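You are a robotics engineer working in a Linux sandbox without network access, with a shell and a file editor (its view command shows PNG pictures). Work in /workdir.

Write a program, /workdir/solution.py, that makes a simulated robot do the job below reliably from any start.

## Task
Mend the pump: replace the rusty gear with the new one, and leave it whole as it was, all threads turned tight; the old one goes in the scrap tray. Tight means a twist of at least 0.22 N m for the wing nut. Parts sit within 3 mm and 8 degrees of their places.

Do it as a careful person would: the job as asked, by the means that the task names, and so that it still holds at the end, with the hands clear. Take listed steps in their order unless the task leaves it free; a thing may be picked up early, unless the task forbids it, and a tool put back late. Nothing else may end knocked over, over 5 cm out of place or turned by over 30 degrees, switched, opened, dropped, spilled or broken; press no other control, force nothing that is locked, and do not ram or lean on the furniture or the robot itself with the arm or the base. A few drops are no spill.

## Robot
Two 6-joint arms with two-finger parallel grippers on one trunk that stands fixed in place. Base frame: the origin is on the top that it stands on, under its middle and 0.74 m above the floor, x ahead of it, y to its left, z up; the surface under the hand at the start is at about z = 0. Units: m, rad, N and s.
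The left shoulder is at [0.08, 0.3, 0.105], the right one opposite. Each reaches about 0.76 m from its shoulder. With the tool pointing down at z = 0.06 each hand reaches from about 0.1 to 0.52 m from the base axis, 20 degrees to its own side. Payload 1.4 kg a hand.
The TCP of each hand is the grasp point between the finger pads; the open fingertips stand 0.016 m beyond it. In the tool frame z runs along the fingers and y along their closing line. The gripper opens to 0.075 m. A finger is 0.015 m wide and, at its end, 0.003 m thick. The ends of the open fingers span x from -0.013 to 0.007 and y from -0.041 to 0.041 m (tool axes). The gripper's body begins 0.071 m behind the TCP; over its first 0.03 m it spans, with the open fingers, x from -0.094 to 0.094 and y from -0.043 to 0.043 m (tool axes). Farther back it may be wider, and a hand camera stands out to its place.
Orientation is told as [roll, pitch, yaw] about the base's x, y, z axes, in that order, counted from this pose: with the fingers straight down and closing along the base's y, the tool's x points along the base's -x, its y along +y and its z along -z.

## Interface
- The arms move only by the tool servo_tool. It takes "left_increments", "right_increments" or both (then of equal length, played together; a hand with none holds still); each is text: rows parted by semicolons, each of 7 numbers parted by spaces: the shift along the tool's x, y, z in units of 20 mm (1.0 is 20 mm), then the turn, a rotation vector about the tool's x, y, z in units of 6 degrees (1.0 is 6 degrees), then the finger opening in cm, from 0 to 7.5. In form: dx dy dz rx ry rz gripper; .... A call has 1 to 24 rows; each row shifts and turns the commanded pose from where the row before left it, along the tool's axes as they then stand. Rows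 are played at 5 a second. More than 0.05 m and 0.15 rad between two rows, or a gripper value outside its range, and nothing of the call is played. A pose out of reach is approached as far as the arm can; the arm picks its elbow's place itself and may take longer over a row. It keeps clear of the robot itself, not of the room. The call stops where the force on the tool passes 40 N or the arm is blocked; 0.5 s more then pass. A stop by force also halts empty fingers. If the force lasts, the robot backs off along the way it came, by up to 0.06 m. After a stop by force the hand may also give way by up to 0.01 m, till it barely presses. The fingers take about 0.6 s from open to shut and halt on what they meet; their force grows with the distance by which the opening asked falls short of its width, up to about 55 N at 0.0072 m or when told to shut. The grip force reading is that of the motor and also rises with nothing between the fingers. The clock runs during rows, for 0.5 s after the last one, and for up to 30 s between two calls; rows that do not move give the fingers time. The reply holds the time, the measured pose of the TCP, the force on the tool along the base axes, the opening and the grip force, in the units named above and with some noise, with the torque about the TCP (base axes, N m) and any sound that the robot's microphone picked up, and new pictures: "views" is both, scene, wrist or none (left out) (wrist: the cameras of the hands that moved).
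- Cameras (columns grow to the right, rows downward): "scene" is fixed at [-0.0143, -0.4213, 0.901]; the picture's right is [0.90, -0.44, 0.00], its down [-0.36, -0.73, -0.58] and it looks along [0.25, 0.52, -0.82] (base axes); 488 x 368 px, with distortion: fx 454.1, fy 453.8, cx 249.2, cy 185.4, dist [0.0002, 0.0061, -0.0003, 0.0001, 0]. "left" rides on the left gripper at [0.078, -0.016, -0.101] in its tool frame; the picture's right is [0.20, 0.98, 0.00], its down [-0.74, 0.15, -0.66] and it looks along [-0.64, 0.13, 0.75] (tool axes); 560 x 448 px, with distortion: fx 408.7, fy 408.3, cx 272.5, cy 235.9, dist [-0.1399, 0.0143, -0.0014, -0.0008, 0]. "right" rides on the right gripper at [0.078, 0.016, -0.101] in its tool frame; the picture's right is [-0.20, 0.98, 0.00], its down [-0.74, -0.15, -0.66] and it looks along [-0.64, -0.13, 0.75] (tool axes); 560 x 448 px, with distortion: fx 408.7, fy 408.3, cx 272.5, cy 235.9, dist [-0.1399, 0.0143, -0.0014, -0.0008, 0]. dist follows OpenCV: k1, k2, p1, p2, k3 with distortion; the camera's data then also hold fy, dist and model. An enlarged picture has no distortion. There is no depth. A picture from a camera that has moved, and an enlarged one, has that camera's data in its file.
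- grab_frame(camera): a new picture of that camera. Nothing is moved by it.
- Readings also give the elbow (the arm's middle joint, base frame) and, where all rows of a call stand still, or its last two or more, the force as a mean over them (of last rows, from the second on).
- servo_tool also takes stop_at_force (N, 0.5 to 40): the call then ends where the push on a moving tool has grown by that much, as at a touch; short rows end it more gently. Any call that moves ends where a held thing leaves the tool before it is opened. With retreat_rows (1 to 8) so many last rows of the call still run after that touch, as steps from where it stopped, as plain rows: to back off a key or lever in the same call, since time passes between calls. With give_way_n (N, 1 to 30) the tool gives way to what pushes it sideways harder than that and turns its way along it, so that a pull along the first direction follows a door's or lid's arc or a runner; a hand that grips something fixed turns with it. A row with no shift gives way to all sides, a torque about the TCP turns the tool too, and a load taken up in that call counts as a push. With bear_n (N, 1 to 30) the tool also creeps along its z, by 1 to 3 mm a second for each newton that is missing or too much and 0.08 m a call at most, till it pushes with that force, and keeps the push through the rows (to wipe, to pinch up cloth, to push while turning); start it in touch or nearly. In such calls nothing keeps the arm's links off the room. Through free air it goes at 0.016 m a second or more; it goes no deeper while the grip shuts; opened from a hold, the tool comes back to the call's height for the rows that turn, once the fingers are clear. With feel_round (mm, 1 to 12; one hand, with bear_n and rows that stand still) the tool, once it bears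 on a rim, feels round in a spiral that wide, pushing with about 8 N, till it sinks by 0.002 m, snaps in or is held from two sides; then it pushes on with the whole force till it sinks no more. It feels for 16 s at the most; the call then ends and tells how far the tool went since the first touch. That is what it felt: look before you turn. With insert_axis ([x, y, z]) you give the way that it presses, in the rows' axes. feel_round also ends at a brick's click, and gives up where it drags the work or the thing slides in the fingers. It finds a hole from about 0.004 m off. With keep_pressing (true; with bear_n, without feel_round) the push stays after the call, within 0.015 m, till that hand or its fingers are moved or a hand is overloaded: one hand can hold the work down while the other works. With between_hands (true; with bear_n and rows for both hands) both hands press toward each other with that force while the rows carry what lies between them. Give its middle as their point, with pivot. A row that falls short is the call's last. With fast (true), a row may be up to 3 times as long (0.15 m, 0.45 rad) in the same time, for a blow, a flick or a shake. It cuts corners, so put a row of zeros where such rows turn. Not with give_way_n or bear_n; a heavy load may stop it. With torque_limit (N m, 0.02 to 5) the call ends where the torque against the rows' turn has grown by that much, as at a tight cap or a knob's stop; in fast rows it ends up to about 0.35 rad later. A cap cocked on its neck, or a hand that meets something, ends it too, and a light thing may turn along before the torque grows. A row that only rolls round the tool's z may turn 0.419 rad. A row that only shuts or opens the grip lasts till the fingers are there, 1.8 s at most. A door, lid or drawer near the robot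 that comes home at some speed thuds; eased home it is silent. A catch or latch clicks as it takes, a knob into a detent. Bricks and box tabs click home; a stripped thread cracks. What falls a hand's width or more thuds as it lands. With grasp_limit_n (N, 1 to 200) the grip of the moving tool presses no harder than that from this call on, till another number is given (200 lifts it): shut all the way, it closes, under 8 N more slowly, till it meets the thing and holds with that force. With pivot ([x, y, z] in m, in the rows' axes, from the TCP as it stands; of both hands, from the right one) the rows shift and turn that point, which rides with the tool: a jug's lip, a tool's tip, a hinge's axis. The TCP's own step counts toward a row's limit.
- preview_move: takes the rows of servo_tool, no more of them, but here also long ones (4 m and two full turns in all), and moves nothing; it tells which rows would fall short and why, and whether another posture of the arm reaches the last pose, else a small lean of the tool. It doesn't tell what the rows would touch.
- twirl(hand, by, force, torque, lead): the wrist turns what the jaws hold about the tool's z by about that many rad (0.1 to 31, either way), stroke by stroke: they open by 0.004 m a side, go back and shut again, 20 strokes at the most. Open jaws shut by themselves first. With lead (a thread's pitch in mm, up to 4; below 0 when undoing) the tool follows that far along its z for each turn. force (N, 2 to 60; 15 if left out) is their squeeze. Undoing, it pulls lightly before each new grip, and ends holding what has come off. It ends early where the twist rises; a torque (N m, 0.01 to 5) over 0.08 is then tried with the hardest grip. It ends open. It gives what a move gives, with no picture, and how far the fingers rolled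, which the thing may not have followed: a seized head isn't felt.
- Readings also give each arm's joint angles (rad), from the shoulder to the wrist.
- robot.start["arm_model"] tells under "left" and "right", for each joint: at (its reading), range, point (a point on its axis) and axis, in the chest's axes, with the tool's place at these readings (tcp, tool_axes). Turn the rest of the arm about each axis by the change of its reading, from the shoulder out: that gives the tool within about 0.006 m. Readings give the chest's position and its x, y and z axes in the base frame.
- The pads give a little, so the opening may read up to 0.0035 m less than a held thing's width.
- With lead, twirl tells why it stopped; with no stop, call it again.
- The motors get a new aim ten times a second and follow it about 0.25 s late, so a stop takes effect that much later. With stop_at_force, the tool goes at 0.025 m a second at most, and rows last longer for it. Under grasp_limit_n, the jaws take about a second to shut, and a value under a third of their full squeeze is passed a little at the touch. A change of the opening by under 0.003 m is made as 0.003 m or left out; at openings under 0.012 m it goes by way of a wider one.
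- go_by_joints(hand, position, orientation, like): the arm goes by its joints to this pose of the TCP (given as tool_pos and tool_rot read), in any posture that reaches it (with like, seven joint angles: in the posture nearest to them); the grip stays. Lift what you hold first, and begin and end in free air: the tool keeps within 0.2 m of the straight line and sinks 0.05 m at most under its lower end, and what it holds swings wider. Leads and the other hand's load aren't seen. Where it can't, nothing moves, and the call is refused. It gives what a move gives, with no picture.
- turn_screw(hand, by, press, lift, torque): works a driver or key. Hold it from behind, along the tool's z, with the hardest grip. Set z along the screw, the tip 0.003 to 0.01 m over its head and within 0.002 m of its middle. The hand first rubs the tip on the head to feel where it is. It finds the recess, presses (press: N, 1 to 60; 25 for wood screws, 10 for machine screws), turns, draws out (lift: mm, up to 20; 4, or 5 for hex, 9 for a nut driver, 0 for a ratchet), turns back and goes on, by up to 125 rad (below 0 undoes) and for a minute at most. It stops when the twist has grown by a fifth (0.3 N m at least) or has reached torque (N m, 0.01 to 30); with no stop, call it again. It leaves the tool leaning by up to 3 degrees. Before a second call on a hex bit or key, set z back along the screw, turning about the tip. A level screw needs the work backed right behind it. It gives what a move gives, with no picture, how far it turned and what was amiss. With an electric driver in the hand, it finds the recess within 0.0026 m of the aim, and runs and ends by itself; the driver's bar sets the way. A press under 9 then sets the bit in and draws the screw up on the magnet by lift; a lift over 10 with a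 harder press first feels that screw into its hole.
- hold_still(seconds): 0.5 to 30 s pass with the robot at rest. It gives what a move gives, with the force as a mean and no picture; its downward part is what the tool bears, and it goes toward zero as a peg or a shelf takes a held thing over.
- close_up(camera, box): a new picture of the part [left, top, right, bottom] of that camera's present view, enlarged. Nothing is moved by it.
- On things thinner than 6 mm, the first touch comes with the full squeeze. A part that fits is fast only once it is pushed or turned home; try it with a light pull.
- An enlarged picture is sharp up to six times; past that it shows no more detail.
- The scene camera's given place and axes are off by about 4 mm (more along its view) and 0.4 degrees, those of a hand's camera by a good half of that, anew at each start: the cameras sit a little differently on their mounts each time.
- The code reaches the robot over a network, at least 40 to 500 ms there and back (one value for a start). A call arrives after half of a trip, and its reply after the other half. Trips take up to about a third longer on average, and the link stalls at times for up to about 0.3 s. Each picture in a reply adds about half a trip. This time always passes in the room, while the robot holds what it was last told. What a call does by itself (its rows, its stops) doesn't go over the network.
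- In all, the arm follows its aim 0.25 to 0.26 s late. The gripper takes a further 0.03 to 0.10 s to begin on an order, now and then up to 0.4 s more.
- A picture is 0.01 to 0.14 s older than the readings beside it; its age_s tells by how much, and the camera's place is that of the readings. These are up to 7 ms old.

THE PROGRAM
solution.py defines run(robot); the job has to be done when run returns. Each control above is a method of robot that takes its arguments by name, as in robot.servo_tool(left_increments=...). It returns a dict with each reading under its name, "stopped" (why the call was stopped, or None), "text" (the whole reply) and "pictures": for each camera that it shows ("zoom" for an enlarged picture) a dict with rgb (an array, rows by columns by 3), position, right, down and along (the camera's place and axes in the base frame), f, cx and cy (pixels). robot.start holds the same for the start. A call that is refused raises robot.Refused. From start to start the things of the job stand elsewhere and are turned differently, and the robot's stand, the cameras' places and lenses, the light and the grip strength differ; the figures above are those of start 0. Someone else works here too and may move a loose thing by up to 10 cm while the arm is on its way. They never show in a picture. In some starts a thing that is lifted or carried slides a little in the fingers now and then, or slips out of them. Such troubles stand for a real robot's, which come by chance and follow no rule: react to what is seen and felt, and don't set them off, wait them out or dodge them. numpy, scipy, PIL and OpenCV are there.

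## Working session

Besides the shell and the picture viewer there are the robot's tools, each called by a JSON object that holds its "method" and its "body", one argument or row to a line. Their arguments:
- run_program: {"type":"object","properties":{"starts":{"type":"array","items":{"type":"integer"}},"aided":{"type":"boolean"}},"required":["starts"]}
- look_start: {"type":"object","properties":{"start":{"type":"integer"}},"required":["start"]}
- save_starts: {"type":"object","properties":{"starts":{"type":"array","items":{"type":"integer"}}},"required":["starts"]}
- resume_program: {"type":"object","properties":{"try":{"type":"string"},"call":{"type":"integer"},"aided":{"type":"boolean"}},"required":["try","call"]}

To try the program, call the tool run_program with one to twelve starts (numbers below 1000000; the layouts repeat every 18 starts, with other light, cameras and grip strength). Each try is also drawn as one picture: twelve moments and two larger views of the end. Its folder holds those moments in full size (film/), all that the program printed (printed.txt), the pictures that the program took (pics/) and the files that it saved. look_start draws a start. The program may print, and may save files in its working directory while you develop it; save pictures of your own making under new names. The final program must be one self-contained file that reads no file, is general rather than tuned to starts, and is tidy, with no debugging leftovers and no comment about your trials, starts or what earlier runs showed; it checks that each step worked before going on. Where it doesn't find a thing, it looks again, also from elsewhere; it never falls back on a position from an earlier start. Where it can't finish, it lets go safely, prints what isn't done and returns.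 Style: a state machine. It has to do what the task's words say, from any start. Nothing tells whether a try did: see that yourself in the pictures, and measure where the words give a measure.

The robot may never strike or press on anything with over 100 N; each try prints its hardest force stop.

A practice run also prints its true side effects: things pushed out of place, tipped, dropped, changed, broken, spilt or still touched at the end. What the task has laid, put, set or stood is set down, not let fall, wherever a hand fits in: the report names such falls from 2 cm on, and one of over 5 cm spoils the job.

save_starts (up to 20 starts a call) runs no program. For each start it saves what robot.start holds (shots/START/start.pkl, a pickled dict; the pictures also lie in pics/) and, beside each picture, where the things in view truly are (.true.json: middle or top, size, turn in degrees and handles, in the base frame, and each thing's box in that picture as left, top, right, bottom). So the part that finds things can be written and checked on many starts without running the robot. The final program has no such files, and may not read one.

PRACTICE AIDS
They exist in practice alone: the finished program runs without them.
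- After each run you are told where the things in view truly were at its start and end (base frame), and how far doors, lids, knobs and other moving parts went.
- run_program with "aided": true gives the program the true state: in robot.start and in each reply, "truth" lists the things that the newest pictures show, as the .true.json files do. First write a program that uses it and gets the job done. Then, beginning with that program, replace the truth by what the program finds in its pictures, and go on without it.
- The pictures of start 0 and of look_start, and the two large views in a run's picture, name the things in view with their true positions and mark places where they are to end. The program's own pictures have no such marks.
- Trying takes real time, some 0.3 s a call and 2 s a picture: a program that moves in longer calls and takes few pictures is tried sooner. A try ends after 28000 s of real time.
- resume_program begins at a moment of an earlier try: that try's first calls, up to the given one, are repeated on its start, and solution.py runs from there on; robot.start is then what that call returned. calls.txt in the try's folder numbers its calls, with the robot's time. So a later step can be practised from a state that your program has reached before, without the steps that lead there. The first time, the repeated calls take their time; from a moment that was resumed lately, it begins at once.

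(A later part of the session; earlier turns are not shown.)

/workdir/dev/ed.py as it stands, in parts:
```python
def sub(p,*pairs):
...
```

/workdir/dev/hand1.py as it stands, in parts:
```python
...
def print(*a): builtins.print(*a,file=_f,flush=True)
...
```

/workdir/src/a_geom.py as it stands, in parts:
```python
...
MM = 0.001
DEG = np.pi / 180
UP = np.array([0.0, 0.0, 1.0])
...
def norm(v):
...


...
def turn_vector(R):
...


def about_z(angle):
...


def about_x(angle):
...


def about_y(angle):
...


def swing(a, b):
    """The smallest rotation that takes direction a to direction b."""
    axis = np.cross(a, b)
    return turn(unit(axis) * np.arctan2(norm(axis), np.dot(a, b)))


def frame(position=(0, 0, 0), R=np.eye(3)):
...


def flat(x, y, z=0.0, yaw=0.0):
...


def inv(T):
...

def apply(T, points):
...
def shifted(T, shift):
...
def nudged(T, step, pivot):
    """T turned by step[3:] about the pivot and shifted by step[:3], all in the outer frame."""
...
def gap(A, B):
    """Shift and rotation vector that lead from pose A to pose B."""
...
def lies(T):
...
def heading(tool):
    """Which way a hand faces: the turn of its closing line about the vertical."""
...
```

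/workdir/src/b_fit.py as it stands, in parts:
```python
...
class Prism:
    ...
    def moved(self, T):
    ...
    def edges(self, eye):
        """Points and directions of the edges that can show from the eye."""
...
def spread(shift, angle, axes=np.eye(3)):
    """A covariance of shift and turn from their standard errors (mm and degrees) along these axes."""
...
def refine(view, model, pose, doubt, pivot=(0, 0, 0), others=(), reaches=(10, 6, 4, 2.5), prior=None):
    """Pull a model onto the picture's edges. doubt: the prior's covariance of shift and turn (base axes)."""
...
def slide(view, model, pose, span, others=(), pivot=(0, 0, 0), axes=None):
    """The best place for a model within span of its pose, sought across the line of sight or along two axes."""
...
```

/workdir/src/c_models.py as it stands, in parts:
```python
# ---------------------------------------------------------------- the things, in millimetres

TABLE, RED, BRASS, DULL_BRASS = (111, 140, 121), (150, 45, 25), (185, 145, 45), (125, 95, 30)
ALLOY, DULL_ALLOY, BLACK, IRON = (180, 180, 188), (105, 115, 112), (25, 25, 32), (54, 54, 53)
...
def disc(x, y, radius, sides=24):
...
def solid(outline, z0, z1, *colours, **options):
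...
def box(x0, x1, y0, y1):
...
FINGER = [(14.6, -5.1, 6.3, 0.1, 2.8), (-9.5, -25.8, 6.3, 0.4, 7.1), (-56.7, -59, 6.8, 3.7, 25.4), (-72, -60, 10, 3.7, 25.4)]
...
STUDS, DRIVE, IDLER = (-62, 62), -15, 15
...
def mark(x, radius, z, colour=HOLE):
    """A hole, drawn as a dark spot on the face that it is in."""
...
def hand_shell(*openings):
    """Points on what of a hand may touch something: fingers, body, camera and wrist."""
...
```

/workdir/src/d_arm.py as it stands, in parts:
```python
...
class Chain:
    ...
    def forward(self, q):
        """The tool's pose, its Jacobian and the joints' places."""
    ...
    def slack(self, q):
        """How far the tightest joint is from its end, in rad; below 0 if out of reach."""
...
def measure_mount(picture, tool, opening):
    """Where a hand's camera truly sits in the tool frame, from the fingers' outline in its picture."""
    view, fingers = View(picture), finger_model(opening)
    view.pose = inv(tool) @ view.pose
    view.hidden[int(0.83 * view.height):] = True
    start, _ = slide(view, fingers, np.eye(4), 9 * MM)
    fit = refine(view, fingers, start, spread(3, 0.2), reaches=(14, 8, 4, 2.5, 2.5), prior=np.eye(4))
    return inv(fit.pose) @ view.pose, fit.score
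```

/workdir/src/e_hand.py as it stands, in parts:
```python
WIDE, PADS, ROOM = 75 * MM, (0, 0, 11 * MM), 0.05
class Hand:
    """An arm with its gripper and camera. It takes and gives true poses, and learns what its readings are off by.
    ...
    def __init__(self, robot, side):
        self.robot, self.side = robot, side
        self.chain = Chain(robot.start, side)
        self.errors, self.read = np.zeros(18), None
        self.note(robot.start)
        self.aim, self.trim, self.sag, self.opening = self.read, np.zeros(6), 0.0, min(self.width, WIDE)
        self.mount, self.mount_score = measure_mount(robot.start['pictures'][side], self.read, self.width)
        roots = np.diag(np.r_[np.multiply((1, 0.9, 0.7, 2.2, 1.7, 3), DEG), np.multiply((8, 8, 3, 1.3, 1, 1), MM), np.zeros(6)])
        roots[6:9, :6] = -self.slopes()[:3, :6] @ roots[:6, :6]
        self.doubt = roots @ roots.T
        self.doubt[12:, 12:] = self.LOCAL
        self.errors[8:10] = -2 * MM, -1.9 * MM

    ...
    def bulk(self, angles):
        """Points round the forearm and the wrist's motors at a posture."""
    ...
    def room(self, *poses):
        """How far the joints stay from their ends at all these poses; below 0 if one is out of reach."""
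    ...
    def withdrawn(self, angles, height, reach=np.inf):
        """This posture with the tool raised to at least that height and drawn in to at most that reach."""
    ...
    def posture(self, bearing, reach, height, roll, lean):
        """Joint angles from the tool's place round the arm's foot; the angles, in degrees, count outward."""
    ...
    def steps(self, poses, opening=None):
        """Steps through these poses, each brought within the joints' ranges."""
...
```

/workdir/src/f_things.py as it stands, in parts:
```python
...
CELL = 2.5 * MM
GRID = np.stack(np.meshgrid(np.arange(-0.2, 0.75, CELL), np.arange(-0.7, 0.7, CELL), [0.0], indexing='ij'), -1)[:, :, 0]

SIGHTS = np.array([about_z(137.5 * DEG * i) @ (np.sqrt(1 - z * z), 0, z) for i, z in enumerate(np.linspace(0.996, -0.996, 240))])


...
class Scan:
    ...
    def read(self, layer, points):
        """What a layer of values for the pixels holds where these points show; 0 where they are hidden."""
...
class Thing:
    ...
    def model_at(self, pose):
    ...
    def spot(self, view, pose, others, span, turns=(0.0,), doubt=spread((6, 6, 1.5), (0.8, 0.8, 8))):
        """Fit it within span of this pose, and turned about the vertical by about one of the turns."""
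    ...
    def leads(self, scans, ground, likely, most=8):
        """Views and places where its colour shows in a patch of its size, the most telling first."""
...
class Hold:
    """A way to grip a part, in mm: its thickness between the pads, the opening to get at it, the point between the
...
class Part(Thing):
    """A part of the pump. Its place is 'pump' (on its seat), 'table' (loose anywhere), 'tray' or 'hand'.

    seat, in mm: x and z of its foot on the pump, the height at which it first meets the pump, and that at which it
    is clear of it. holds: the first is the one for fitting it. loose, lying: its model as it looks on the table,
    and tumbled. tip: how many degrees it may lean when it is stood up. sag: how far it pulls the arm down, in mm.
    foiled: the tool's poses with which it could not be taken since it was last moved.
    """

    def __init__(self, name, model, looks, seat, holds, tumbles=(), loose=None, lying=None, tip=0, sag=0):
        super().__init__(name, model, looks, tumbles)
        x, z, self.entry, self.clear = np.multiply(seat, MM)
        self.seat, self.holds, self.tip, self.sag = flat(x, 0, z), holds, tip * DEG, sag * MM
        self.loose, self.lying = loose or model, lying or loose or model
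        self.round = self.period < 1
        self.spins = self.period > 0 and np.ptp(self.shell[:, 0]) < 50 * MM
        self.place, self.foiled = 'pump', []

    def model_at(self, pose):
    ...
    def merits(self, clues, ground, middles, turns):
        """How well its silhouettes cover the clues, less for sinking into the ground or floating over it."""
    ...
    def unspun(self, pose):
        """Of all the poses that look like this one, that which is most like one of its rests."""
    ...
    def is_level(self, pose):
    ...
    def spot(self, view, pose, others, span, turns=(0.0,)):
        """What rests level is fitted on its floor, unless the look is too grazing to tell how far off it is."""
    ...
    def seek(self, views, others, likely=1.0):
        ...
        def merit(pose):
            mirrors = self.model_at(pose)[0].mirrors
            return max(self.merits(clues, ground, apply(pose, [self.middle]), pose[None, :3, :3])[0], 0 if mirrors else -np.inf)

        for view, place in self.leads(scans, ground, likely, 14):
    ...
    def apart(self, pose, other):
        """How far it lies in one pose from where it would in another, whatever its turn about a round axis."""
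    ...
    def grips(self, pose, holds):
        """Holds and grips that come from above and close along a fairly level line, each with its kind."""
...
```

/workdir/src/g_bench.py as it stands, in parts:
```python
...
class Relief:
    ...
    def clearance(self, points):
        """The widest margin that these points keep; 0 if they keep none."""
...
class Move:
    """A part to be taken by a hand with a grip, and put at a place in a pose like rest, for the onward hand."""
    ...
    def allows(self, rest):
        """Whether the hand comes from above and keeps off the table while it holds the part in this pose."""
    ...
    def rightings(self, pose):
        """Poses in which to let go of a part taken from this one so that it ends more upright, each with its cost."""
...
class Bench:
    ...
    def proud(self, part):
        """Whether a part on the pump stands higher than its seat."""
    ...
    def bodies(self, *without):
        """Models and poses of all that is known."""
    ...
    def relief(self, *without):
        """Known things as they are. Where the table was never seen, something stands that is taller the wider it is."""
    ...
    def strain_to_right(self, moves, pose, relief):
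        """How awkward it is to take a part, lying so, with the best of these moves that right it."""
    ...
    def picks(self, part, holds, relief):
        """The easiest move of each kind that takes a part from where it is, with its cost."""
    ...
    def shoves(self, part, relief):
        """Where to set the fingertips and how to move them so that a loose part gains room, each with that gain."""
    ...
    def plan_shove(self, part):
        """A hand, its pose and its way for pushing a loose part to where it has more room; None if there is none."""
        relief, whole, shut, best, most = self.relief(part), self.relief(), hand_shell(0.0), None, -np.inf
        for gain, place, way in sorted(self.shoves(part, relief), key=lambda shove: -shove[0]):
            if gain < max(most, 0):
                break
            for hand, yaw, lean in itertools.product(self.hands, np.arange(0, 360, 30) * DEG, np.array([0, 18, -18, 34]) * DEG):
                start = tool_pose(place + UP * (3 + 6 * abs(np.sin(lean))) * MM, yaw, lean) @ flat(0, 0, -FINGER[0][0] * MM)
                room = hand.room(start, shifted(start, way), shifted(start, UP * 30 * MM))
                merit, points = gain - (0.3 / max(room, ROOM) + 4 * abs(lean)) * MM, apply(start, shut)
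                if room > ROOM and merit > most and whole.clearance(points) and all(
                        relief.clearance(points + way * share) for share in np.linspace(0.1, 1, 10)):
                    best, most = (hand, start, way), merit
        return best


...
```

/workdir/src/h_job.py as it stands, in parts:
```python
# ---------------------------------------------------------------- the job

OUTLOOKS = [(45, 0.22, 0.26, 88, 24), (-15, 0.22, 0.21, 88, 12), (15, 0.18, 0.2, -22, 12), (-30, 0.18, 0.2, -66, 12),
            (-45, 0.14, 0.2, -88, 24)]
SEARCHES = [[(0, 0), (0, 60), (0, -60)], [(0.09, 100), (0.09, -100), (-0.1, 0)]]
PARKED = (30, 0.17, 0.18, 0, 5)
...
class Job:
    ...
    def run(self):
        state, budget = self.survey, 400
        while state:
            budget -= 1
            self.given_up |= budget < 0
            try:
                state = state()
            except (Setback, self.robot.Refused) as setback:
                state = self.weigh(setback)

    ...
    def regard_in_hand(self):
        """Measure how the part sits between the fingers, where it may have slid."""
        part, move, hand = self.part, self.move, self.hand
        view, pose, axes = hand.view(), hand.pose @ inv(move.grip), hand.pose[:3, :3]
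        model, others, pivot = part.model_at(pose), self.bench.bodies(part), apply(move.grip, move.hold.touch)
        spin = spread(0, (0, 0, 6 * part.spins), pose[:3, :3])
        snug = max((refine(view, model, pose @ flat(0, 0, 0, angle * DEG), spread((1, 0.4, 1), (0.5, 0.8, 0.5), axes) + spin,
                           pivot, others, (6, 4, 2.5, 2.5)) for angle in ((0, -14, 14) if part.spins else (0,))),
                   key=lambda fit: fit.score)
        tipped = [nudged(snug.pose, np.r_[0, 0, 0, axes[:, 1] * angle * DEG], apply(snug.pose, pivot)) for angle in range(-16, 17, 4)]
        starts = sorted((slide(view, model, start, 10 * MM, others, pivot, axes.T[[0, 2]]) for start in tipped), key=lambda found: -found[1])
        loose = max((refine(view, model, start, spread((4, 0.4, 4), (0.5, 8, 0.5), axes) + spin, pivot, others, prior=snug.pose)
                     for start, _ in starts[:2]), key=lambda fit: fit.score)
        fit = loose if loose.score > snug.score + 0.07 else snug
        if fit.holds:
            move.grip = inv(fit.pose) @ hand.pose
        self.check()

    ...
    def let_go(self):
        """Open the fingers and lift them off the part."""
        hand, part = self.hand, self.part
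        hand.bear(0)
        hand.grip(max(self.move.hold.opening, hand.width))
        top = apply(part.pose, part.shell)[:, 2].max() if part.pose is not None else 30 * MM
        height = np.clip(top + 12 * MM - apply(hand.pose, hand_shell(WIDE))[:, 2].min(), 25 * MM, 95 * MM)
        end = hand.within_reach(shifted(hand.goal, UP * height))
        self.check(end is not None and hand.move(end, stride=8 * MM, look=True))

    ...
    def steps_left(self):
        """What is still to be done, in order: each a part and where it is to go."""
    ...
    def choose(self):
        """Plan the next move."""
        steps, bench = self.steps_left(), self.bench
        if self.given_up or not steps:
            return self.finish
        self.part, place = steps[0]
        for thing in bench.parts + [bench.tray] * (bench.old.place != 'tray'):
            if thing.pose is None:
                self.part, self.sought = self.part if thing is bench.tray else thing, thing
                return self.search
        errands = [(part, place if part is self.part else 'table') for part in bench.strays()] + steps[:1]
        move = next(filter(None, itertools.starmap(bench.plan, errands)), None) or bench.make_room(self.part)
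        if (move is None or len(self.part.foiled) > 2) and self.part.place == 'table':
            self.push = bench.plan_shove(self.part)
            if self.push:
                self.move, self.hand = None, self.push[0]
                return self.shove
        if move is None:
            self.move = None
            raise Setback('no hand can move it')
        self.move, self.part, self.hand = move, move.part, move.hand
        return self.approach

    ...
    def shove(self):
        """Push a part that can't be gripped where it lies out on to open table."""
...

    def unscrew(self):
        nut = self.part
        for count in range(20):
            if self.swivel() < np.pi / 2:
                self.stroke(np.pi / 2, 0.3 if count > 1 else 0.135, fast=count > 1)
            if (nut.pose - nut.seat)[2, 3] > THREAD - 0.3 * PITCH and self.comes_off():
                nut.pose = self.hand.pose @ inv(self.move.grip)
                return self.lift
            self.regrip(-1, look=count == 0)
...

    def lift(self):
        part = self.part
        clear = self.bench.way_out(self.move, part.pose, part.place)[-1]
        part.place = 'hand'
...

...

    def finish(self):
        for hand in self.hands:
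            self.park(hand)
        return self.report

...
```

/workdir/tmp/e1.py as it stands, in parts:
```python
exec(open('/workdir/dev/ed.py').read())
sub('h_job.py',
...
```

```bash
cd /workdir; sed -n 80,200p dev/dbg.py; grep -h -m3 "mount" runs/02[1-3]*/log.txt | head; awk 'length>120{print FILENAME":"FNR":"length": "$0}' src/*.py
```

```text
        n=type(o).__name__
        if isinstance(o,Spy): return (int,())
        if n in('Job','Hand','Chain','Bench','Thing','Part','Hold','Move','Prism','Relief','View','Fit'):
            return (eval,('object.__new__(__import__("builtins").CLASSES["%s"])'%n,),{k:(None if k=='picture' else v) for k,v in o.__dict__.items() if k!='silhouettes'})
        return NotImplemented
import gzip
NDUMP=[0]
def dump(j):
    NDUMP[0]+=1
    if NDUMP[0]<30:
        with gzip.open('job%d.pkl.gz'%NCALL[0],'wb',1) as f: Dumper(f).dump(j)
def traced(name):
    f=getattr(Job,name)
    def g(s,*a):
        s.state=name; name=='weigh' and dump(s); log(name.upper(),s.part.name if s.part else '',s.move.place if s.move else '',truth_of(s.part),*a); return f(s,*a)
    setattr(Job,name,g)
for _n in 'survey choose search shove approach take unscrew lift carry set_down insert start_thread tighten release recover abandon finish report weigh'.split(): traced(_n)
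def run(robot):
    j=Job.__new__(Job); JOB[0]=j; j.state='init'
    try:
        j.__init__(Spy(robot)); j.run()
    except Exception:
        log(traceback.format_exc()); builtins.print(traceback.format_exc()[-600:])
    finally:
        if LOG: LOG[-1].pop('raw',None)
        if hasattr(j,'bench'): LOG.append(dict(free=np.packbits(j.bench.free),first=j.robot.first))
        save(); log('cpu',time.process_time())
 #396 l t1169 n24 [337.5 119.5 109.8] y25.4 t0.1 lag[2.4 0.5 1.1] F[1.4 -1.5 2.0] Tz-0.10 w14.6/9 {'fast': False, 'torq': 0.15} @5 the torque grew by the amount asked
 #479 r t1402 n24 [333.0 -6.6 110.0] y11.8 t4.9 lag[0.5 1.6 -0.0] F[0.9 1.7 -0.3] Tz-0.08 w14.8/9 {'fast': False, 'torq': 0.15} @18 the torque grew by the amount asked
 #399 l t1031 n24 [342.8 179.9 110.0] y47.6 t0.3 lag[-0.3 0.3 -0.0] F[2.2 0.2 1.5] Tz-0.09 w14.5/9 {'fast': False, 'torq': 0.15} @4 the torque grew by the amount asked
 #474 l t1232 n24 [340.7 54.9 112.9] y18.6 t2.8 lag[-1.0 0.8 2.7] F[2.9 -3.1 2.3] Tz-0.10 w14.5/9 {'fast': False, 'torq': 0.15} @5 the torque grew by the amount asked
 #447 l t1151 n24 [347.7 178.1 110.1] y23.7 t3.3 lag[-1.8 1.7 0.8] F[2.5 -0.6 1.7] Tz-0.04 w14.5/9 {'fast': False, 'torq': 0.15} @7 the torque grew by the amount asked stops so far: 1, the hardest at 40 N
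 #529 r t1374 n24 [347.3 51.9 109.3] y21.8 t6.8 lag[5.2 2.8 3.6] F[2.4 2.7 1.1] Tz-0.09 w14.5/9 {'fast': False, 'torq': 0.15} @17 the torque grew by the amount asked stops so far: 1, the hardest at 40 N
 #546 r t1395 n11 [347.1 52.5 111.1] y35.6 t7.2 lag[1.5 0.1 2.0] F[3.5 5.7 3.6] Tz-0.08 w14.7/9 {'fast': False, 'torq': 0.15} @3 the torque grew by the amount asked stops so far: 2, the hardest at 46 N
 #404 l t1129 n24 [236.1 184.5 109.5] y36.5 t0.6 lag[1.7 0.7 -1.1] F[2.3 -2.1 2.3] Tz-0.07 w14.6/9 {'fast': False, 'torq': 0.15} @4 the torque grew by the amount asked stops so far: 1, the hardest at 40 N
 #484 l t1346 n24 [236.4 59.2 109.8] y2.1 t0.8 lag[-1.1 -1.0 -0.5] F[2.2 -0.9 2.8] Tz-0.05 w14.6/9 {'fast': False, 'torq': 0.15} @6 the torque grew by the amount asked stops so far: 1, the hardest at 40 N
 #382 l t992 n24 [339.2 231.8 108.8] y48.6 t0.5 lag[-0.7 -2.6 -0.2] F[3.8 -0.3 2.0] Tz-0.09 w14.6/9 {'fast': False, 'torq': 0.15} @5 the torque grew by the amount asked
src/c_models.py:33:125: FINGER = [(14.6, -5.1, 6.3, 0.1, 2.8), (-9.5, -25.8, 6.3, 0.4, 7.1), (-56.7, -59, 6.8, 3.7, 25.4), (-72, -60, 10, 3.7, 25.4)]
src/c_models.py:85:123:     return [solid(disc(0, 0, 11.2, 20), 20, 37.8, *colours, **fine), solid(disc(0, 0, 5.9, 16), 0, 63.3, *colours, **fine),
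src/c_models.py:91:129:     return [solid(CASE, 0, 8, ORANGE, DULL_BRASS), *(mark(x, 5.1, 8) for x in STUDS), *(mark(x, 6.6, 8) for x in (DRIVE, IDLER))]
src/c_models.py:101:123:     return [block, *cover_model()[1:], *(mark(x, 4.5, -0.1) for x in STUDS), *(mark(x, 6.2, -0.1) for x in (DRIVE, IDLER))]
src/c_models.py:121:127:     walls = [box(side * 71, side * 75, -54, 54) for side in (-1, 1)] + [box(-74, 74, side * 51, side * 55) for side in (-1, 1)]
src/c_models.py:122:132:     return [solid(box(-72, 72, -52, 52), 0, 4, YELLOW, weight=0), *(solid(wall, 0, 35, YELLOW, spacing=2.5 * MM) for wall in walls)]
src/d_arm.py:47:123:         pitch, side, roll = np.arctan2(R[0, 2], R[2, 2]), np.arcsin(np.clip(-R[1, 2], -1, 1)), np.arctan2(R[1, 0], R[1, 1])
src/e_hand.py:20:128:         roots = np.diag(np.r_[np.multiply((1, 0.9, 0.7, 2.2, 1.7, 3), DEG), np.multiply((8, 8, 3, 1.3, 1, 1), MM), np.zeros(6)])
src/e_hand.py:134:124:         span = 3 * np.sqrt(np.trace(doubt[:3, :3]) + np.trace(doubt[3:, 3:]) * norm(apply(pose, middle) - here[:3, 3]) ** 2)
src/e_hand.py:200:127:             excess = max(np.linalg.norm(moves[:, :3], axis=1).max() / 0.032, np.linalg.norm(moves[:, 3:], axis=1).max() / 0.12)
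src/f_things.py:8:129: SIGHTS = np.array([about_z(137.5 * DEG * i) @ (np.sqrt(1 - z * z), 0, z) for i, z in enumerate(np.linspace(0.996, -0.996, 240))])
src/f_things.py:45:121:     """A picture at half size and without its colour cast, beside the distance and tones of what is known to be there."""
src/f_things.py:60:123:         unlike, unexplained = ((((self.tones - other) / (np.abs(other) * (0, 0.3, 0.3) + (0.75, 0.18, 0.18))) ** 2).sum(-1)
src/f_things.py:116:127:         tries = [slide(view, model, nudged(pose, np.r_[0, 0, 0, UP * angle], centre), span, others, self.middle, np.eye(3)[:2])
src/f_things.py:134:126:         return [(view, place) for strength, view, place in sorted(leads, key=lambda lead: -lead[0])[:most] if strength > 0.01]
src/f_things.py:181:126:         return self.place @ nudged(grip, np.r_[-closing * (touch @ closing), turn_vector(swing(grip[:3, 1], closing))], touch)
src/f_things.py:211:121:         """For each of SIGHTS, points from its middle that are spread evenly over its silhouette, and that one's area."""
src/f_things.py:212:128:         ticks, step = np.linspace(*np.array([-1, 1]) * np.linalg.norm(self.shell - self.middle, axis=1).max(), 56, retstep=True)
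src/f_things.py:239:121:         """Poses near a place, at any slant, that match the clues: random ones, improved by ever smaller random steps."""
src/f_things.py:253:127:         flips = [np.eye(3), about_x(np.pi), about_y(np.pi), about_z(np.pi)][:1 + (len(self.rests) > 2) + 2 * (self.period > 4)]
src/f_things.py:254:133:         return [self.unspun(frame(middle - R @ flip @ self.middle, R @ flip)) for middle, R in zip(middles, turns) for flip in flips]
src/f_things.py:276:134:         return refine(view, model, start, spread(2, (0.8, 0.8, 4) if self.is_level(pose) else 5), self.middle, others, (8, 5, 3, 2.5))
src/f_things.py:279:122:         """Fit it by turns in the views that show this pose best; gives the pose and how much their edges speak for it."""
src/f_things.py:281:137:         worth = {scan.view: scan.read(scan.distance > 0, points).mean() / norm(scan.view.pose[:3, 3] - points[0]) ** 2 for scan in scans}
src/f_things.py:290:121:         """Its pose as these views show it, or None: the one that edges and colours speak for most, less its failures."""
src/f_things.py:299:128:             return max(self.merits(clues, ground, apply(pose, [self.middle]), pose[None, :3, :3])[0], 0 if mirrors else -np.inf)
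src/f_things.py:311:121:                     evidence += 80 * merit(pose) - 70 * sum(self.apart(pose, other) < 10 * MM for other in self.failures)
src/f_things.py:318:137:         corners = self.middle + np.vstack([np.eye(3), -np.eye(3)]) * np.ptp(self.shell, axis=0) / 2 * (not self.round, not self.round, 1)
src/f_things.py:319:131:         return cdist(apply(pose, corners), apply(other, corners)).min(1).max() + 0.1 * self.size * (pose[:3, 2] @ other[:3, 2] < 0)
src/f_things.py:325:139:         leans = (0, 10, -10, 20, -20, 28, -28, 34, -34, 41, -41, 48, -48, 55, -55) if lies(pose) else (0, 3, 6, 9, 12, 16, 20, 25, -5, -10)
src/g_bench.py:30:128:         return tool[2, 2] < -0.4 and abs(tool[2, 1]) < 0.4 and apply(tool, hand_shell(self.hold.opening))[:, 2].min() > 2.5 * MM
src/g_bench.py:45:125:     holds = [Hold(12, 22, (0, 0, 53)), Hold(12, 25, (0, 0, 54), 6), Hold(35, 52, (0, 0, 29), 9), Hold(35, 44, (0, 0, 29), 3)]
src/g_bench.py:56:126:     holds = [Hold(56, 75, (0, 0, 9)), Hold(56, 75, (0, 0, 11), 6), *(Hold(56, 68, (x, 0, 15)) for x in (0, -25, 25, -50, 50)),
src/g_bench.py:98:122:         return [part for part in (self.plate, self.cover, *self.washers) if part.place == 'pump' and not self.proud(part)]
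src/g_bench.py:126:126:         others, seat, tries = [(model, shifted(pose, -UP * 2 * MM)) for model, pose in self.bodies(part)], self.seat(part), []
src/g_bench.py:131:124:         starts = [pose for _, pose in sorted(tries, key=lambda found: -found[0])[:2]] + [part.pose] * (part.place == 'pump')
src/g_bench.py:132:122:         fits = [refine(view, part.model, start, spread((0.7, 0.7, 2), (0.5, 0.5, 8)), part.middle, others, (8, 5, 3, 2.5))
src/g_bench.py:151:130:         if thing is self.plate and thing.pose is not None and thing.failures and thing.pose[:3, 0] @ thing.failures[0][:3, 0] < 0:
src/g_bench.py:167:128:         fits = [self.leaflet.spot(view, front @ flat(aside, 0.25), self.bodies(self.leaflet), 0.07, np.arange(-20, 21, 4) * DEG,
src/g_bench.py:211:128:         if move.hand.chain.slack(angles) < ROOM or not relief.clearance(points) or not relief.clearance(move.hand.bulk(angles)):
src/g_bench.py:234:128:             costs += 8 * np.maximum(np.abs(np.linalg.norm(out, axis=1) - 0.28) - 0.06, 0) + 20 * np.maximum(0.06 - out[:, 0], 0)
src/g_bench.py:260:133:             moves = [Move(part, hand, hold, grip) for _, hold, grip in part.grips(move.rest, part.holds[1:5]) for hand in self.hands]
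src/g_bench.py:261:125:             sequels = [(cost, other) for other in moves if other.allows(move.rest) for cost, _ in other.rightings(move.rest)]
src/g_bench.py:267:135:                 costs = [cost + (cost < move.cost and self.strain_to_right(sequels, pose, relief)) for cost, pose in zip(costs, poses)]
src/g_bench.py:300:121:         """The least awkward move that brings a part to a place or, where none does, nearer to it by way of the table."""
src/g_bench.py:304:121:                        for cost, pick in self.picks(part, holds, relief) for extra, *ending in self.endings(pick, place)]
src/g_bench.py:350:128:                     yield room(way) - room(0) - 0.04 * length - 0.02 * abs(share - 0.5), R @ (back - 12 * MM, aside, floor), way
src/g_bench.py:358:128:             for hand, yaw, lean in itertools.product(self.hands, np.arange(0, 360, 30) * DEG, np.array([0, 18, -18, 34]) * DEG):
src/g_bench.py:359:124:                 start = tool_pose(place + UP * (3 + 6 * abs(np.sin(lean))) * MM, yaw, lean) @ flat(0, 0, -FINGER[0][0] * MM)
src/g_bench.py:385:122:         drawn = [hand.withdrawn(angles, height, reach) for height in (0.12, 0.17, 0.22) for reach in (np.inf, 0.27, 0.17)]
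src/g_bench.py:397:123:             speed, spin = np.linalg.norm((self.hand.chain.forward(angles)[1] @ (end - start)).reshape(2, 3), axis=1) + 1e-9
src/h_job.py:114:121:             self.swing(hand, hand.posture(hand.chain.bearing(hand.read[:3, 3]) * outward, 0.22, 0.19, 0, 11), look=False)
src/h_job.py:122:121:                 bearing, reach = hand.chain.bearing(pump.pose[:3, 3]) * outward, norm(pump.pose[:3, 3] - hand.chain.base)
src/h_job.py:169:125:         snug = max((refine(view, model, pose @ flat(0, 0, 0, angle * DEG), spread((1, 0.4, 1), (0.5, 0.8, 0.5), axes) + spin,
src/h_job.py:172:134:         tipped = [nudged(snug.pose, np.r_[0, 0, 0, axes[:, 1] * angle * DEG], apply(snug.pose, pivot)) for angle in range(-16, 17, 4)]
src/h_job.py:173:141:         starts = sorted((slide(view, model, start, 10 * MM, others, pivot, axes.T[[0, 2]]) for start in tipped), key=lambda found: -found[1])
src/h_job.py:174:128:         loose = max((refine(view, model, start, spread((4, 0.4, 4), (0.5, 8, 0.5), axes) + spin, pivot, others, prior=snug.pose)
src/h_job.py:300:136:         for place, looks in itertools.product(places[:1] + [other for other in places[1:] if norm(other - places[0]) > 0.06], SEARCHES):
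src/h_job.py:350:133:                 pose = self.hand.facing(touch, heading(pose), max(apply(part.pose, part.shell)[:, 2].max() - touch[2] + 0.05, 0.095))
src/h_job.py:355:141:             if norm((part.pose - planned)[:3, 3]) > 12 * MM or ((lies(planned) or not part.round) and norm(gap(planned, part.pose)[3:]) > 1):
src/h_job.py:576:121:         left = [f'{part.name} {"tight" if place == "tight" else "to the " + place}' for part, place in self.steps_left()]
src/h_job.py:577:121:         print('Not done: ' + ', '.join(left) if left else 'The pump is mended, and the rusty gear is in the scrap tray.')
```

```bash
cd /workdir; cat > tmp/e2.py <<'EOF'
exec(open('/workdir/dev/ed.py').read())
sub('c_models.py',
("# ---------------------------------------------------------------- the things","\n\n# ---------------------------------------------------------------- the things"),
("(-56.7, -59, 6.8, 3.7, 25.4), (-72, -60, 10, 3.7, 25.4)]","(-56.7, -59, 6.8, 3.7, 25.4),\n          (-72, -60, 10, 3.7, 25.4)]"),
("""20, 37.8, *colours, **fine), solid(disc(0, 0, 5.9, 16), 0, 63.3""","""20, 37.8, *colours, **fine),
            solid(disc(0, 0, 5.9, 16), 0, 63.3"""),
("""*(mark(x, 5.1, 8) for x in STUDS), *(mark""","""*(mark(x, 5.1, 8) for x in STUDS),
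            *(mark"""),
("""*(mark(x, 4.5, -0.1) for x in STUDS), *(mark""","""*(mark(x, 4.5, -0.1) for x in STUDS),
            *(mark"""),
("""for side in (-1, 1)] + [box(-74""","""for side in (-1, 1)]
    walls += [box(-74"""),
("""YELLOW, weight=0), *(solid(wall""","""YELLOW, weight=0),
            *(solid(wall"""),
)
sub('d_arm.py',
("""        pitch, side, roll = np.arctan2(R[0, 2], R[2, 2]), np.arcsin(np.clip(-R[1, 2], -1, 1)), np.arctan2(R[1, 0], R[1, 1])
""","""        pitch, roll = np.arctan2(R[0, 2], R[2, 2]), np.arctan2(R[1, 0], R[1, 1])
        side = np.arcsin(np.clip(-R[1, 2], -1, 1))
"""),
("    return inv(fit.pose) @ view.pose, fit.score","    return inv(fit.pose) @ view.pose if fit.holds else view.pose"),
)
sub('e_hand.py',
("self.mount, self.mount_score = ","self.mount = "),
("""        roots = np.diag(np.r_[np.multiply((1, 0.9, 0.7, 2.2, 1.7, 3), DEG), np.multiply((8, 8, 3, 1.3, 1, 1), MM), np.zeros(6)])
""","""        joints, shifts = np.multiply((1, 0.9, 0.7, 2.2, 1.7, 3), DEG), np.multiply((8, 8, 3, 1.3, 1, 1), MM)
        roots = np.diag(np.r_[joints, shifts, np.zeros(6)])
"""),
("""        span = 3 * np.sqrt(np.trace(doubt[:3, :3]) + np.trace(doubt[3:, 3:]) * norm(apply(pose, middle) - here[:3, 3]) ** 2)
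""","""        distance = norm(apply(pose, middle) - here[:3, 3])
        span = 3 * np.sqrt(np.trace(doubt[:3, :3]) + np.trace(doubt[3:, 3:]) * distance ** 2)
"""),
("""            excess = max(np.linalg.norm(moves[:, :3], axis=1).max() / 0.032, np.linalg.norm(moves[:, 3:], axis=1).max() / 0.12)
""","""            excess = (np.linalg.norm(moves.reshape(-1, 2, 3), axis=2) / (0.032, 0.12)).max()
"""),
)
sub('f_things.py',
("""[:, :, 0]

SIGHTS = np.array([about_z(137.5 * DEG * i) @ (np.sqrt(1 - z * z), 0, z) for i, z in enumerate(np.linspace(0.996, -0.996, 240))])
""","""[:, :, 0]
"""),
("A picture at half size and without its colour cast, beside the distance and tones of what is known to be there.","A picture at half size and without its colour cast, beside the distance and tones of what is known there."),
("""        unlike, unexplained = ((((self.tones - other) / (np.abs(other) * (0, 0.3, 0.3) + (0.75, 0.18, 0.18))) ** 2).sum(-1)
                               for other in (colour, self.known))
""","""        def difference(other):
            return (((self.tones - other) / (np.abs(other) * (0, 0.3, 0.3) + (0.75, 0.18, 0.18))) ** 2).sum(-1)
        unlike, unexplained = difference(colour), difference(self.known)
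"""),
("""        tries = [slide(view, model, nudged(pose, np.r_[0, 0, 0, UP * angle], centre), span, others, self.middle, np.eye(3)[:2])
                 for angle in turns]
""","""        turned = [nudged(pose, np.r_[0, 0, 0, UP * angle], centre) for angle in turns]
        tries = [slide(view, model, start, span, others, self.middle, np.eye(3)[:2]) for start in turned]
"""),
("""        return [(view, place) for strength, view, place in sorted(leads, key=lambda lead: -lead[0])[:most] if strength > 0.01]
""","""        leads.sort(key=lambda lead: -lead[0])
        return [(view, place) for strength, view, place in leads[:most] if strength > 0.01]
"""),
("""        return self.place @ nudged(grip, np.r_[-closing * (touch @ closing), turn_vector(swing(grip[:3, 1], closing))], touch)
""","""        step = np.r_[-closing * (touch @ closing), turn_vector(swing(grip[:3, 1], closing))]
        return self.place @ nudged(grip, step, touch)
"""),
("For each of SIGHTS, points from its middle that are spread evenly over its silhouette, and that one's area.","For each of SIGHTS, points from its middle spread evenly over its silhouette, and that one's area."),
("""        ticks, step = np.linspace(*np.array([-1, 1]) * np.linalg.norm(self.shell - self.middle, axis=1).max(), 56, retstep=True)
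""","""        radius = np.linalg.norm(self.shell - self.middle, axis=1).max()
        ticks, step = np.linspace(-radius, radius, 56, retstep=True)
"""),
("Poses near a place, at any slant, that match the clues: random ones, improved by ever smaller random steps.","Poses near a place, at any slant, that match the clues: random ones, bettered by ever smaller steps."),
("""        flips = [np.eye(3), about_x(np.pi), about_y(np.pi), about_z(np.pi)][:1 + (len(self.rests) > 2) + 2 * (self.period > 4)]
        return [self.unspun(frame(middle - R @ flip @ self.middle, R @ flip)) for middle, R in zip(middles, turns) for flip in flips]
""","""        flips = [np.eye(3), about_x(np.pi), about_y(np.pi), about_z(np.pi)]
        return [self.unspun(frame(middle - R @ flip @ self.middle, R @ flip)) for middle, R in zip(middles, turns)
                for flip in flips[:1 + (len(self.rests) > 2) + 2 * (self.period > 4)]]
"""),
("""        return refine(view, model, start, spread(2, (0.8, 0.8, 4) if self.is_level(pose) else 5), self.middle, others, (8, 5, 3, 2.5))
""","""        doubt = spread(2, (0.8, 0.8, 4) if self.is_level(pose) else 5)
        return refine(view, model, start, doubt, self.middle, others, (8, 5, 3, 2.5))
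"""),
("Fit it by turns in the views that show this pose best; gives the pose and how much their edges speak for it.","Fit it by turns in the views that show this pose best; gives the pose and the evidence of their edges."),
(""" - points[0]) ** 2 for scan in scans}""",""" - points[0]) ** 2
                 for scan in scans}"""),
("Its pose as these views show it, or None: the one that edges and colours speak for most, less its failures.","Its pose as these views show it, or None: the one with most edges and colour for it and fewest failures."),
("""            mirrors = self.model_at(pose)[0].mirrors
            return max(self.merits(clues, ground, apply(pose, [self.middle]), pose[None, :3, :3])[0], 0 if mirrors else -np.inf)
""","""            least = 0 if self.model_at(pose)[0].mirrors else -np.inf
            return max(self.merits(clues, ground, apply(pose, [self.middle]), pose[None, :3, :3])[0], least)
"""),
("""                    evidence += 80 * merit(pose) - 70 * sum(self.apart(pose, other) < 10 * MM for other in self.failures)
""","""                    failed = sum(self.apart(pose, other) < 10 * MM for other in self.failures)
                    evidence += 80 * merit(pose) - 70 * failed
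"""),
("""        corners = self.middle + np.vstack([np.eye(3), -np.eye(3)]) * np.ptp(self.shell, axis=0) / 2 * (not self.round, not self.round, 1)
        return cdist(apply(pose, corners), apply(other, corners)).min(1).max() + 0.1 * self.size * (pose[:3, 2] @ other[:3, 2] < 0)
""","""        halves = np.ptp(self.shell, axis=0) / 2 * (not self.round, not self.round, 1)
        corners, flipped = self.middle + np.vstack([np.eye(3), -np.eye(3)]) * halves, pose[:3, 2] @ other[:3, 2] < 0
        return cdist(apply(pose, corners), apply(other, corners)).min(1).max() + 0.1 * self.size * flipped
"""),
("""        leans = (0, 10, -10, 20, -20, 28, -28, 34, -34, 41, -41, 48, -48, 55, -55) if lies(pose) else (0, 3, 6, 9, 12, 16, 20, 25, -5, -10)
""","""        leans = self.LYING_LEANS if lies(pose) else self.UPRIGHT_LEANS
"""),
("""    foiled: the tool's poses with which it could not be taken since it was last moved.
    \"\"\"
""","""    foiled: the tool's poses with which it could not be taken since it was last moved.
    \"\"\"
    UPRIGHT_LEANS = 0, 3, 6, 9, 12, 16, 20, 25, -5, -10
    LYING_LEANS = 0, 10, -10, 20, -20, 28, -28, 34, -34, 41, -41, 48, -48, 55, -55
"""),
)
sub('a_geom.py',
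("""def swing(a, b):""","""# Directions that are spread evenly over a sphere.
SIGHTS = np.array([about_z(137.5 * DEG * i) @ (np.sqrt(1 - z * z), 0, z)
                   for i, z in enumerate(np.linspace(0.996, -0.996, 240))])


def swing(a, b):"""))
sub('g_bench.py',
("""        return tool[2, 2] < -0.4 and abs(tool[2, 1]) < 0.4 and apply(tool, hand_shell(self.hold.opening))[:, 2].min() > 2.5 * MM
""","""        from_above = tool[2, 2] < -0.4 and abs(tool[2, 1]) < 0.4
        return from_above and apply(tool, hand_shell(self.hold.opening))[:, 2].min() > 2.5 * MM
"""),
("Hold(12, 25, (0, 0, 54), 6), Hold(35, 52","Hold(12, 25, (0, 0, 54), 6),\n             Hold(35, 52"),
("Hold(56, 75, (0, 0, 11), 6), *(Hold(56, 68","Hold(56, 75, (0, 0, 11), 6),\n             *(Hold(56, 68"),
("""        return [part for part in (self.plate, self.cover, *self.washers) if part.place == 'pump' and not self.proud(part)]
""","""        return [part for part in self.stack if part not in self.nuts and part.place == 'pump' and not self.proud(part)]
"""),
("""        others, seat, tries = [(model, shifted(pose, -UP * 2 * MM)) for model, pose in self.bodies(part)], self.seat(part), []
""","""        others = [(model, shifted(pose, -UP * 2 * MM)) for model, pose in self.bodies(part)]
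        seat, tries, doubt = self.seat(part), [], spread((0.7, 0.7, 2), (0.5, 0.5, 8))
"""),
("""        starts = [pose for _, pose in sorted(tries, key=lambda found: -found[0])[:2]] + [part.pose] * (part.place == 'pump')
        fits = [refine(view, part.model, start, spread((0.7, 0.7, 2), (0.5, 0.5, 8)), part.middle, others, (8, 5, 3, 2.5))
                for start in starts]
""","""        tries.sort(key=lambda found: -found[0])
        starts = [pose for _, pose in tries[:2]] + [part.pose] * (part.place == 'pump')
        fits = [refine(view, part.model, start, doubt, part.middle, others, (8, 5, 3, 2.5)) for start in starts]
"""),
("""        if thing is self.plate and thing.pose is not None and thing.failures and thing.pose[:3, 0] @ thing.failures[0][:3, 0] < 0:
            thing.pose = thing.pose @ flat(0, 0, 0, np.pi)
        return thing.pose is not None
""","""        if thing.pose is None:
            return False
        if thing is self.plate and thing.failures and thing.pose[:3, 0] @ thing.failures[0][:3, 0] < 0:
            thing.pose = thing.pose @ flat(0, 0, 0, np.pi)
        return True
"""),
("""        fits = [self.leaflet.spot(view, front @ flat(aside, 0.25), self.bodies(self.leaflet), 0.07, np.arange(-20, 21, 4) * DEG,
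                                  spread((15, 15, 3), (1, 1, 5))) for view in views for aside in (-0.1, 0, 0.1)]
""","""        others, turns, doubt = self.bodies(self.leaflet), np.arange(-20, 21, 4) * DEG, spread((15, 15, 3), (1, 1, 5))
        fits = [self.leaflet.spot(view, front @ flat(aside, 0.25), others, 0.07, turns, doubt)
                for view in views for aside in (-0.1, 0, 0.1)]
"""),
("""        if move.hand.chain.slack(angles) < ROOM or not relief.clearance(points) or not relief.clearance(move.hand.bulk(angles)):
""","""        if move.hand.chain.slack(angles) < ROOM or not all(map(relief.clearance, (points, move.hand.bulk(angles)))):
"""),
("""            costs += 8 * np.maximum(np.abs(np.linalg.norm(out, axis=1) - 0.28) - 0.06, 0) + 20 * np.maximum(0.06 - out[:, 0], 0)
""","""            costs += 8 * np.maximum(np.abs(np.linalg.norm(out, axis=1) - 0.28) - 0.06, 0)
            costs += 20 * np.maximum(0.06 - out[:, 0], 0)
"""),
("""            moves = [Move(part, hand, hold, grip) for _, hold, grip in part.grips(move.rest, part.holds[1:5]) for hand in self.hands]
            sequels = [(cost, other) for other in moves if other.allows(move.rest) for cost, _ in other.rightings(move.rest)]
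""","""            moves = [Move(part, hand, hold, grip)
                     for _, hold, grip in part.grips(move.rest, part.holds[1:5]) for hand in self.hands]
            sequels = [(cost, other)
                       for other in moves if other.allows(move.rest) for cost, _ in other.rightings(move.rest)]
"""),
("""self.strain_to_right(sequels, pose, relief)) for cost""","""self.strain_to_right(sequels, pose, relief))
                         for cost"""),
("The least awkward move that brings a part to a place or, where none does, nearer to it by way of the table.","The least awkward move that brings a part to a place or, if none does, nearer to it by way of the table."),
("""                       for cost, pick in self.picks(part, holds, relief) for extra, *ending""","""                       for cost, pick in self.picks(part, holds, relief)
                       for extra, *ending"""),
("""                    yield room(way) - room(0) - 0.04 * length - 0.02 * abs(share - 0.5), R @ (back - 12 * MM, aside, floor), way
""","""                    gain = room(way) - room(0) - 0.04 * length - 0.02 * abs(share - 0.5)
                    yield gain, R @ (back - 12 * MM, aside, floor), way
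"""),
("""        for gain, place, way in sorted(self.shoves(part, relief), key=lambda shove: -shove[0]):
""","""        yaws, leans = np.arange(0, 360, 30) * DEG, np.array([0, 18, -18, 34]) * DEG
        tips = flat(0, 0, -FINGER[0][0] * MM)
        for gain, place, way in sorted(self.shoves(part, relief), key=lambda shove: -shove[0]):
"""),
("itertools.product(self.hands, np.arange(0, 360, 30) * DEG, np.array([0, 18, -18, 34]) * DEG):","itertools.product(self.hands, yaws, leans):"),
("yaw, lean) @ flat(0, 0, -FINGER[0][0] * MM)","yaw, lean) @ tips"),
("""        drawn = [hand.withdrawn(angles, height, reach) for height in (0.12, 0.17, 0.22) for reach in (np.inf, 0.27, 0.17)]
""","""        drawn = [hand.withdrawn(angles, *limits) for limits in itertools.product((0.12, 0.17, 0.22), (np.inf, 0.27, 0.17))]
""".replace("drawn = [hand.withdrawn(angles, *limits) for limits in itertools.product((0.12, 0.17, 0.22), (np.inf, 0.27, 0.17))]","drawn = [hand.withdrawn(angles, height, reach)\n                 for height in (0.12, 0.17, 0.22) for reach in (np.inf, 0.27, 0.17)]")),
("""            speed, spin = np.linalg.norm((self.hand.chain.forward(angles)[1] @ (end - start)).reshape(2, 3), axis=1) + 1e-9
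""","""            motion = self.hand.chain.forward(angles)[1] @ (end - start)
            speed, spin = np.linalg.norm(motion.reshape(2, 3), axis=1) + 1e-9
"""),
)
sub('h_job.py',
("# ---------------------------------------------------------------- the job\n\n","\n\n# ---------------------------------------------------------------- the job\n\n"
 "# Postures as Hand.posture takes them, and for each round of a search how far beyond the place and how turned to look.\n"),
("""            self.swing(hand, hand.posture(hand.chain.bearing(hand.read[:3, 3]) * outward, 0.22, 0.19, 0, 11), look=False)
""","""            bearing = hand.chain.bearing(hand.read[:3, 3]) * outward
            self.swing(hand, hand.posture(bearing, 0.22, 0.19, 0, 11), look=False)
"""),
("""                bearing, reach = hand.chain.bearing(pump.pose[:3, 3]) * outward, norm(pump.pose[:3, 3] - hand.chain.base)
""","""                place = pump.pose[:3, 3]
                bearing, reach = hand.chain.bearing(place) * outward, norm(place - hand.chain.base)
"""),
("""        snug = max((refine(view, model, pose @ flat(0, 0, 0, angle * DEG), spread((1, 0.4, 1), (0.5, 0.8, 0.5), axes) + spin,
                           pivot, others, (6, 4, 2.5, 2.5)) for angle in ((0, -14, 14) if part.spins else (0,))),
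                   key=lambda fit: fit.score)
        tipped = [nudged(snug.pose, np.r_[0, 0, 0, axes[:, 1] * angle * DEG], apply(snug.pose, pivot)) for angle in range(-16, 17, 4)]
        starts = sorted((slide(view, model, start, 10 * MM, others, pivot, axes.T[[0, 2]]) for start in tipped), key=lambda found: -found[1])
        loose = max((refine(view, model, start, spread((4, 0.4, 4), (0.5, 8, 0.5), axes) + spin, pivot, others, prior=snug.pose)
                     for start, _ in starts[:2]), key=lambda fit: fit.score)
""","""        slight, wide = spread((1, 0.4, 1), (0.5, 0.8, 0.5), axes) + spin, spread((4, 0.4, 4), (0.5, 8, 0.5), axes) + spin
        snug = max((refine(view, model, pose @ flat(0, 0, 0, angle * DEG), slight, pivot, others, (6, 4, 2.5, 2.5))
                    for angle in ((0, -14, 14) if part.spins else (0,))), key=lambda fit: fit.score)
        tipped = [nudged(snug.pose, np.r_[0, 0, 0, axes[:, 1] * angle * DEG], apply(snug.pose, pivot))
                  for angle in range(-16, 17, 4)]
        starts = sorted((slide(view, model, start, 10 * MM, others, pivot, axes.T[[0, 2]]) for start in tipped),
                        key=lambda found: -found[1])
        loose = max((refine(view, model, start, wide, pivot, others, prior=snug.pose) for start, _ in starts[:2]),
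                    key=lambda fit: fit.score)
""".replace("        slight, wide = spread((1, 0.4, 1), (0.5, 0.8, 0.5), axes) + spin, spread((4, 0.4, 4), (0.5, 8, 0.5), axes) + spin\n",
"        slight = spread((1, 0.4, 1), (0.5, 0.8, 0.5), axes) + spin\n        wide = spread((4, 0.4, 4), (0.5, 8, 0.5), axes) + spin\n")),
("""        for place, looks in itertools.product(places[:1] + [other for other in places[1:] if norm(other - places[0]) > 0.06], SEARCHES):
""","""        places[1:] = [other for other in places[1:] if norm(other - places[0]) > 0.06]
        for place, looks in itertools.product(places, SEARCHES):
"""),
("""                pose = self.hand.facing(touch, heading(pose), max(apply(part.pose, part.shell)[:, 2].max() - touch[2] + 0.05, 0.095))
""","""                top = apply(part.pose, part.shell)[:, 2].max()
                pose = self.hand.facing(touch, heading(pose), max(top - touch[2] + 0.05, 0.095))
"""),
("""            if norm((part.pose - planned)[:3, 3]) > 12 * MM or ((lies(planned) or not part.round) and norm(gap(planned, part.pose)[3:]) > 1):
""","""            turned = (lies(planned) or not part.round) and norm(gap(planned, part.pose)[3:]) > 1
            if turned or norm((part.pose - planned)[:3, 3]) > 12 * MM:
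"""),
("""        left = [f'{part.name} {"tight" if place == "tight" else "to the " + place}' for part, place in self.steps_left()]
        print('Not done: ' + ', '.join(left) if left else 'The pump is mended, and the rusty gear is in the scrap tray.')
""","""        \"\"\"Say what isn't done.\"\"\"
        left = ', '.join(f'tighten the {part.name}' if place == 'tight' else f'bring the {part.name} to the {place}'
                         for part, place in self.steps_left())
        print(f'Not done: {left}.' if left else 'The pump is mended, and the rusty gear is in the scrap tray.')
"""),
("""        part, move, hand = self.part, self.move, self.hand
        facing = heading""","""        \"\"\"Lower the part till it touches the table or the tray.\"\"\"
        move, hand = self.move, self.hand
        facing = heading"""),
("""    def unscrew(self):
""","""    def unscrew(self):
        \"\"\"Turn the nut off, half a turn at a time.\"\"\"
"""),
("""    def lift(self):
""","""    def lift(self):
        \"\"\"Draw the part straight up till it is clear.\"\"\"
"""),
("""    def finish(self):
""","""    def finish(self):
        \"\"\"Take the hands clear.\"\"\"
"""),
("            except (Setback, self.robot.Refused) as setback:\n","            except Exception as setback:  # a refused call or a sum that fails is a setback like any other\n"),
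)
EOF
python3 tmp/e2.py; python3 tmp/unused.py; awk 'length>120{print FILENAME":"FNR":"length": "$0}' src/*.py; cat src/[a-y]_*.py > tmp/final.py; python3 -m pycodestyle --version; grep -n -B3 -A1 "^# ------" tmp/final.py | head -70
```

```text
never loaded ['_', '__len__']
model_at {'pose'}
2262 [(120, 0), (125, 0), (130, 0), (135, 0), (140, 0)]
21-FINGERS_DOWN = np.diag([-1.0, 1.0, -1.0])
22-
23-
24:# ---------------------------------------------------------------- geometry
25-
--
122-    return float(np.arctan2(-tool[0, 1], tool[1, 1]))
123-
124-
125:# ---------------------------------------------------------------- pictures and model fitting
126-
--
391-
392-
393-
394:# ---------------------------------------------------------------- the things, in millimetres
395-
--
547-                      shell([solid(box(-100, 40, -50, 50), -220, -110, BLACK)], 20 * MM)])
548-
549-
550:# ---------------------------------------------------------------- the arms
551-
--
877-        return self.play([(None, opening)] * rows, **options)
878-
879-
880:# ---------------------------------------------------------------- finding things
881-
--
1220-                    yield (hold, lean, (self.round and not lies(pose)) or spin), hold, shifted(grip, base * rise)
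1221-
1222-
1223:# ---------------------------------------------------------------- the bench: what is where, and how to move it
1224-
--
1663-                costs[a, b], legs[a, b] = self.leg(stops[a], stops[b])
1664-
1665-
1666:# ---------------------------------------------------------------- the job
1667-
python3.13: No module named pycodestyle
```

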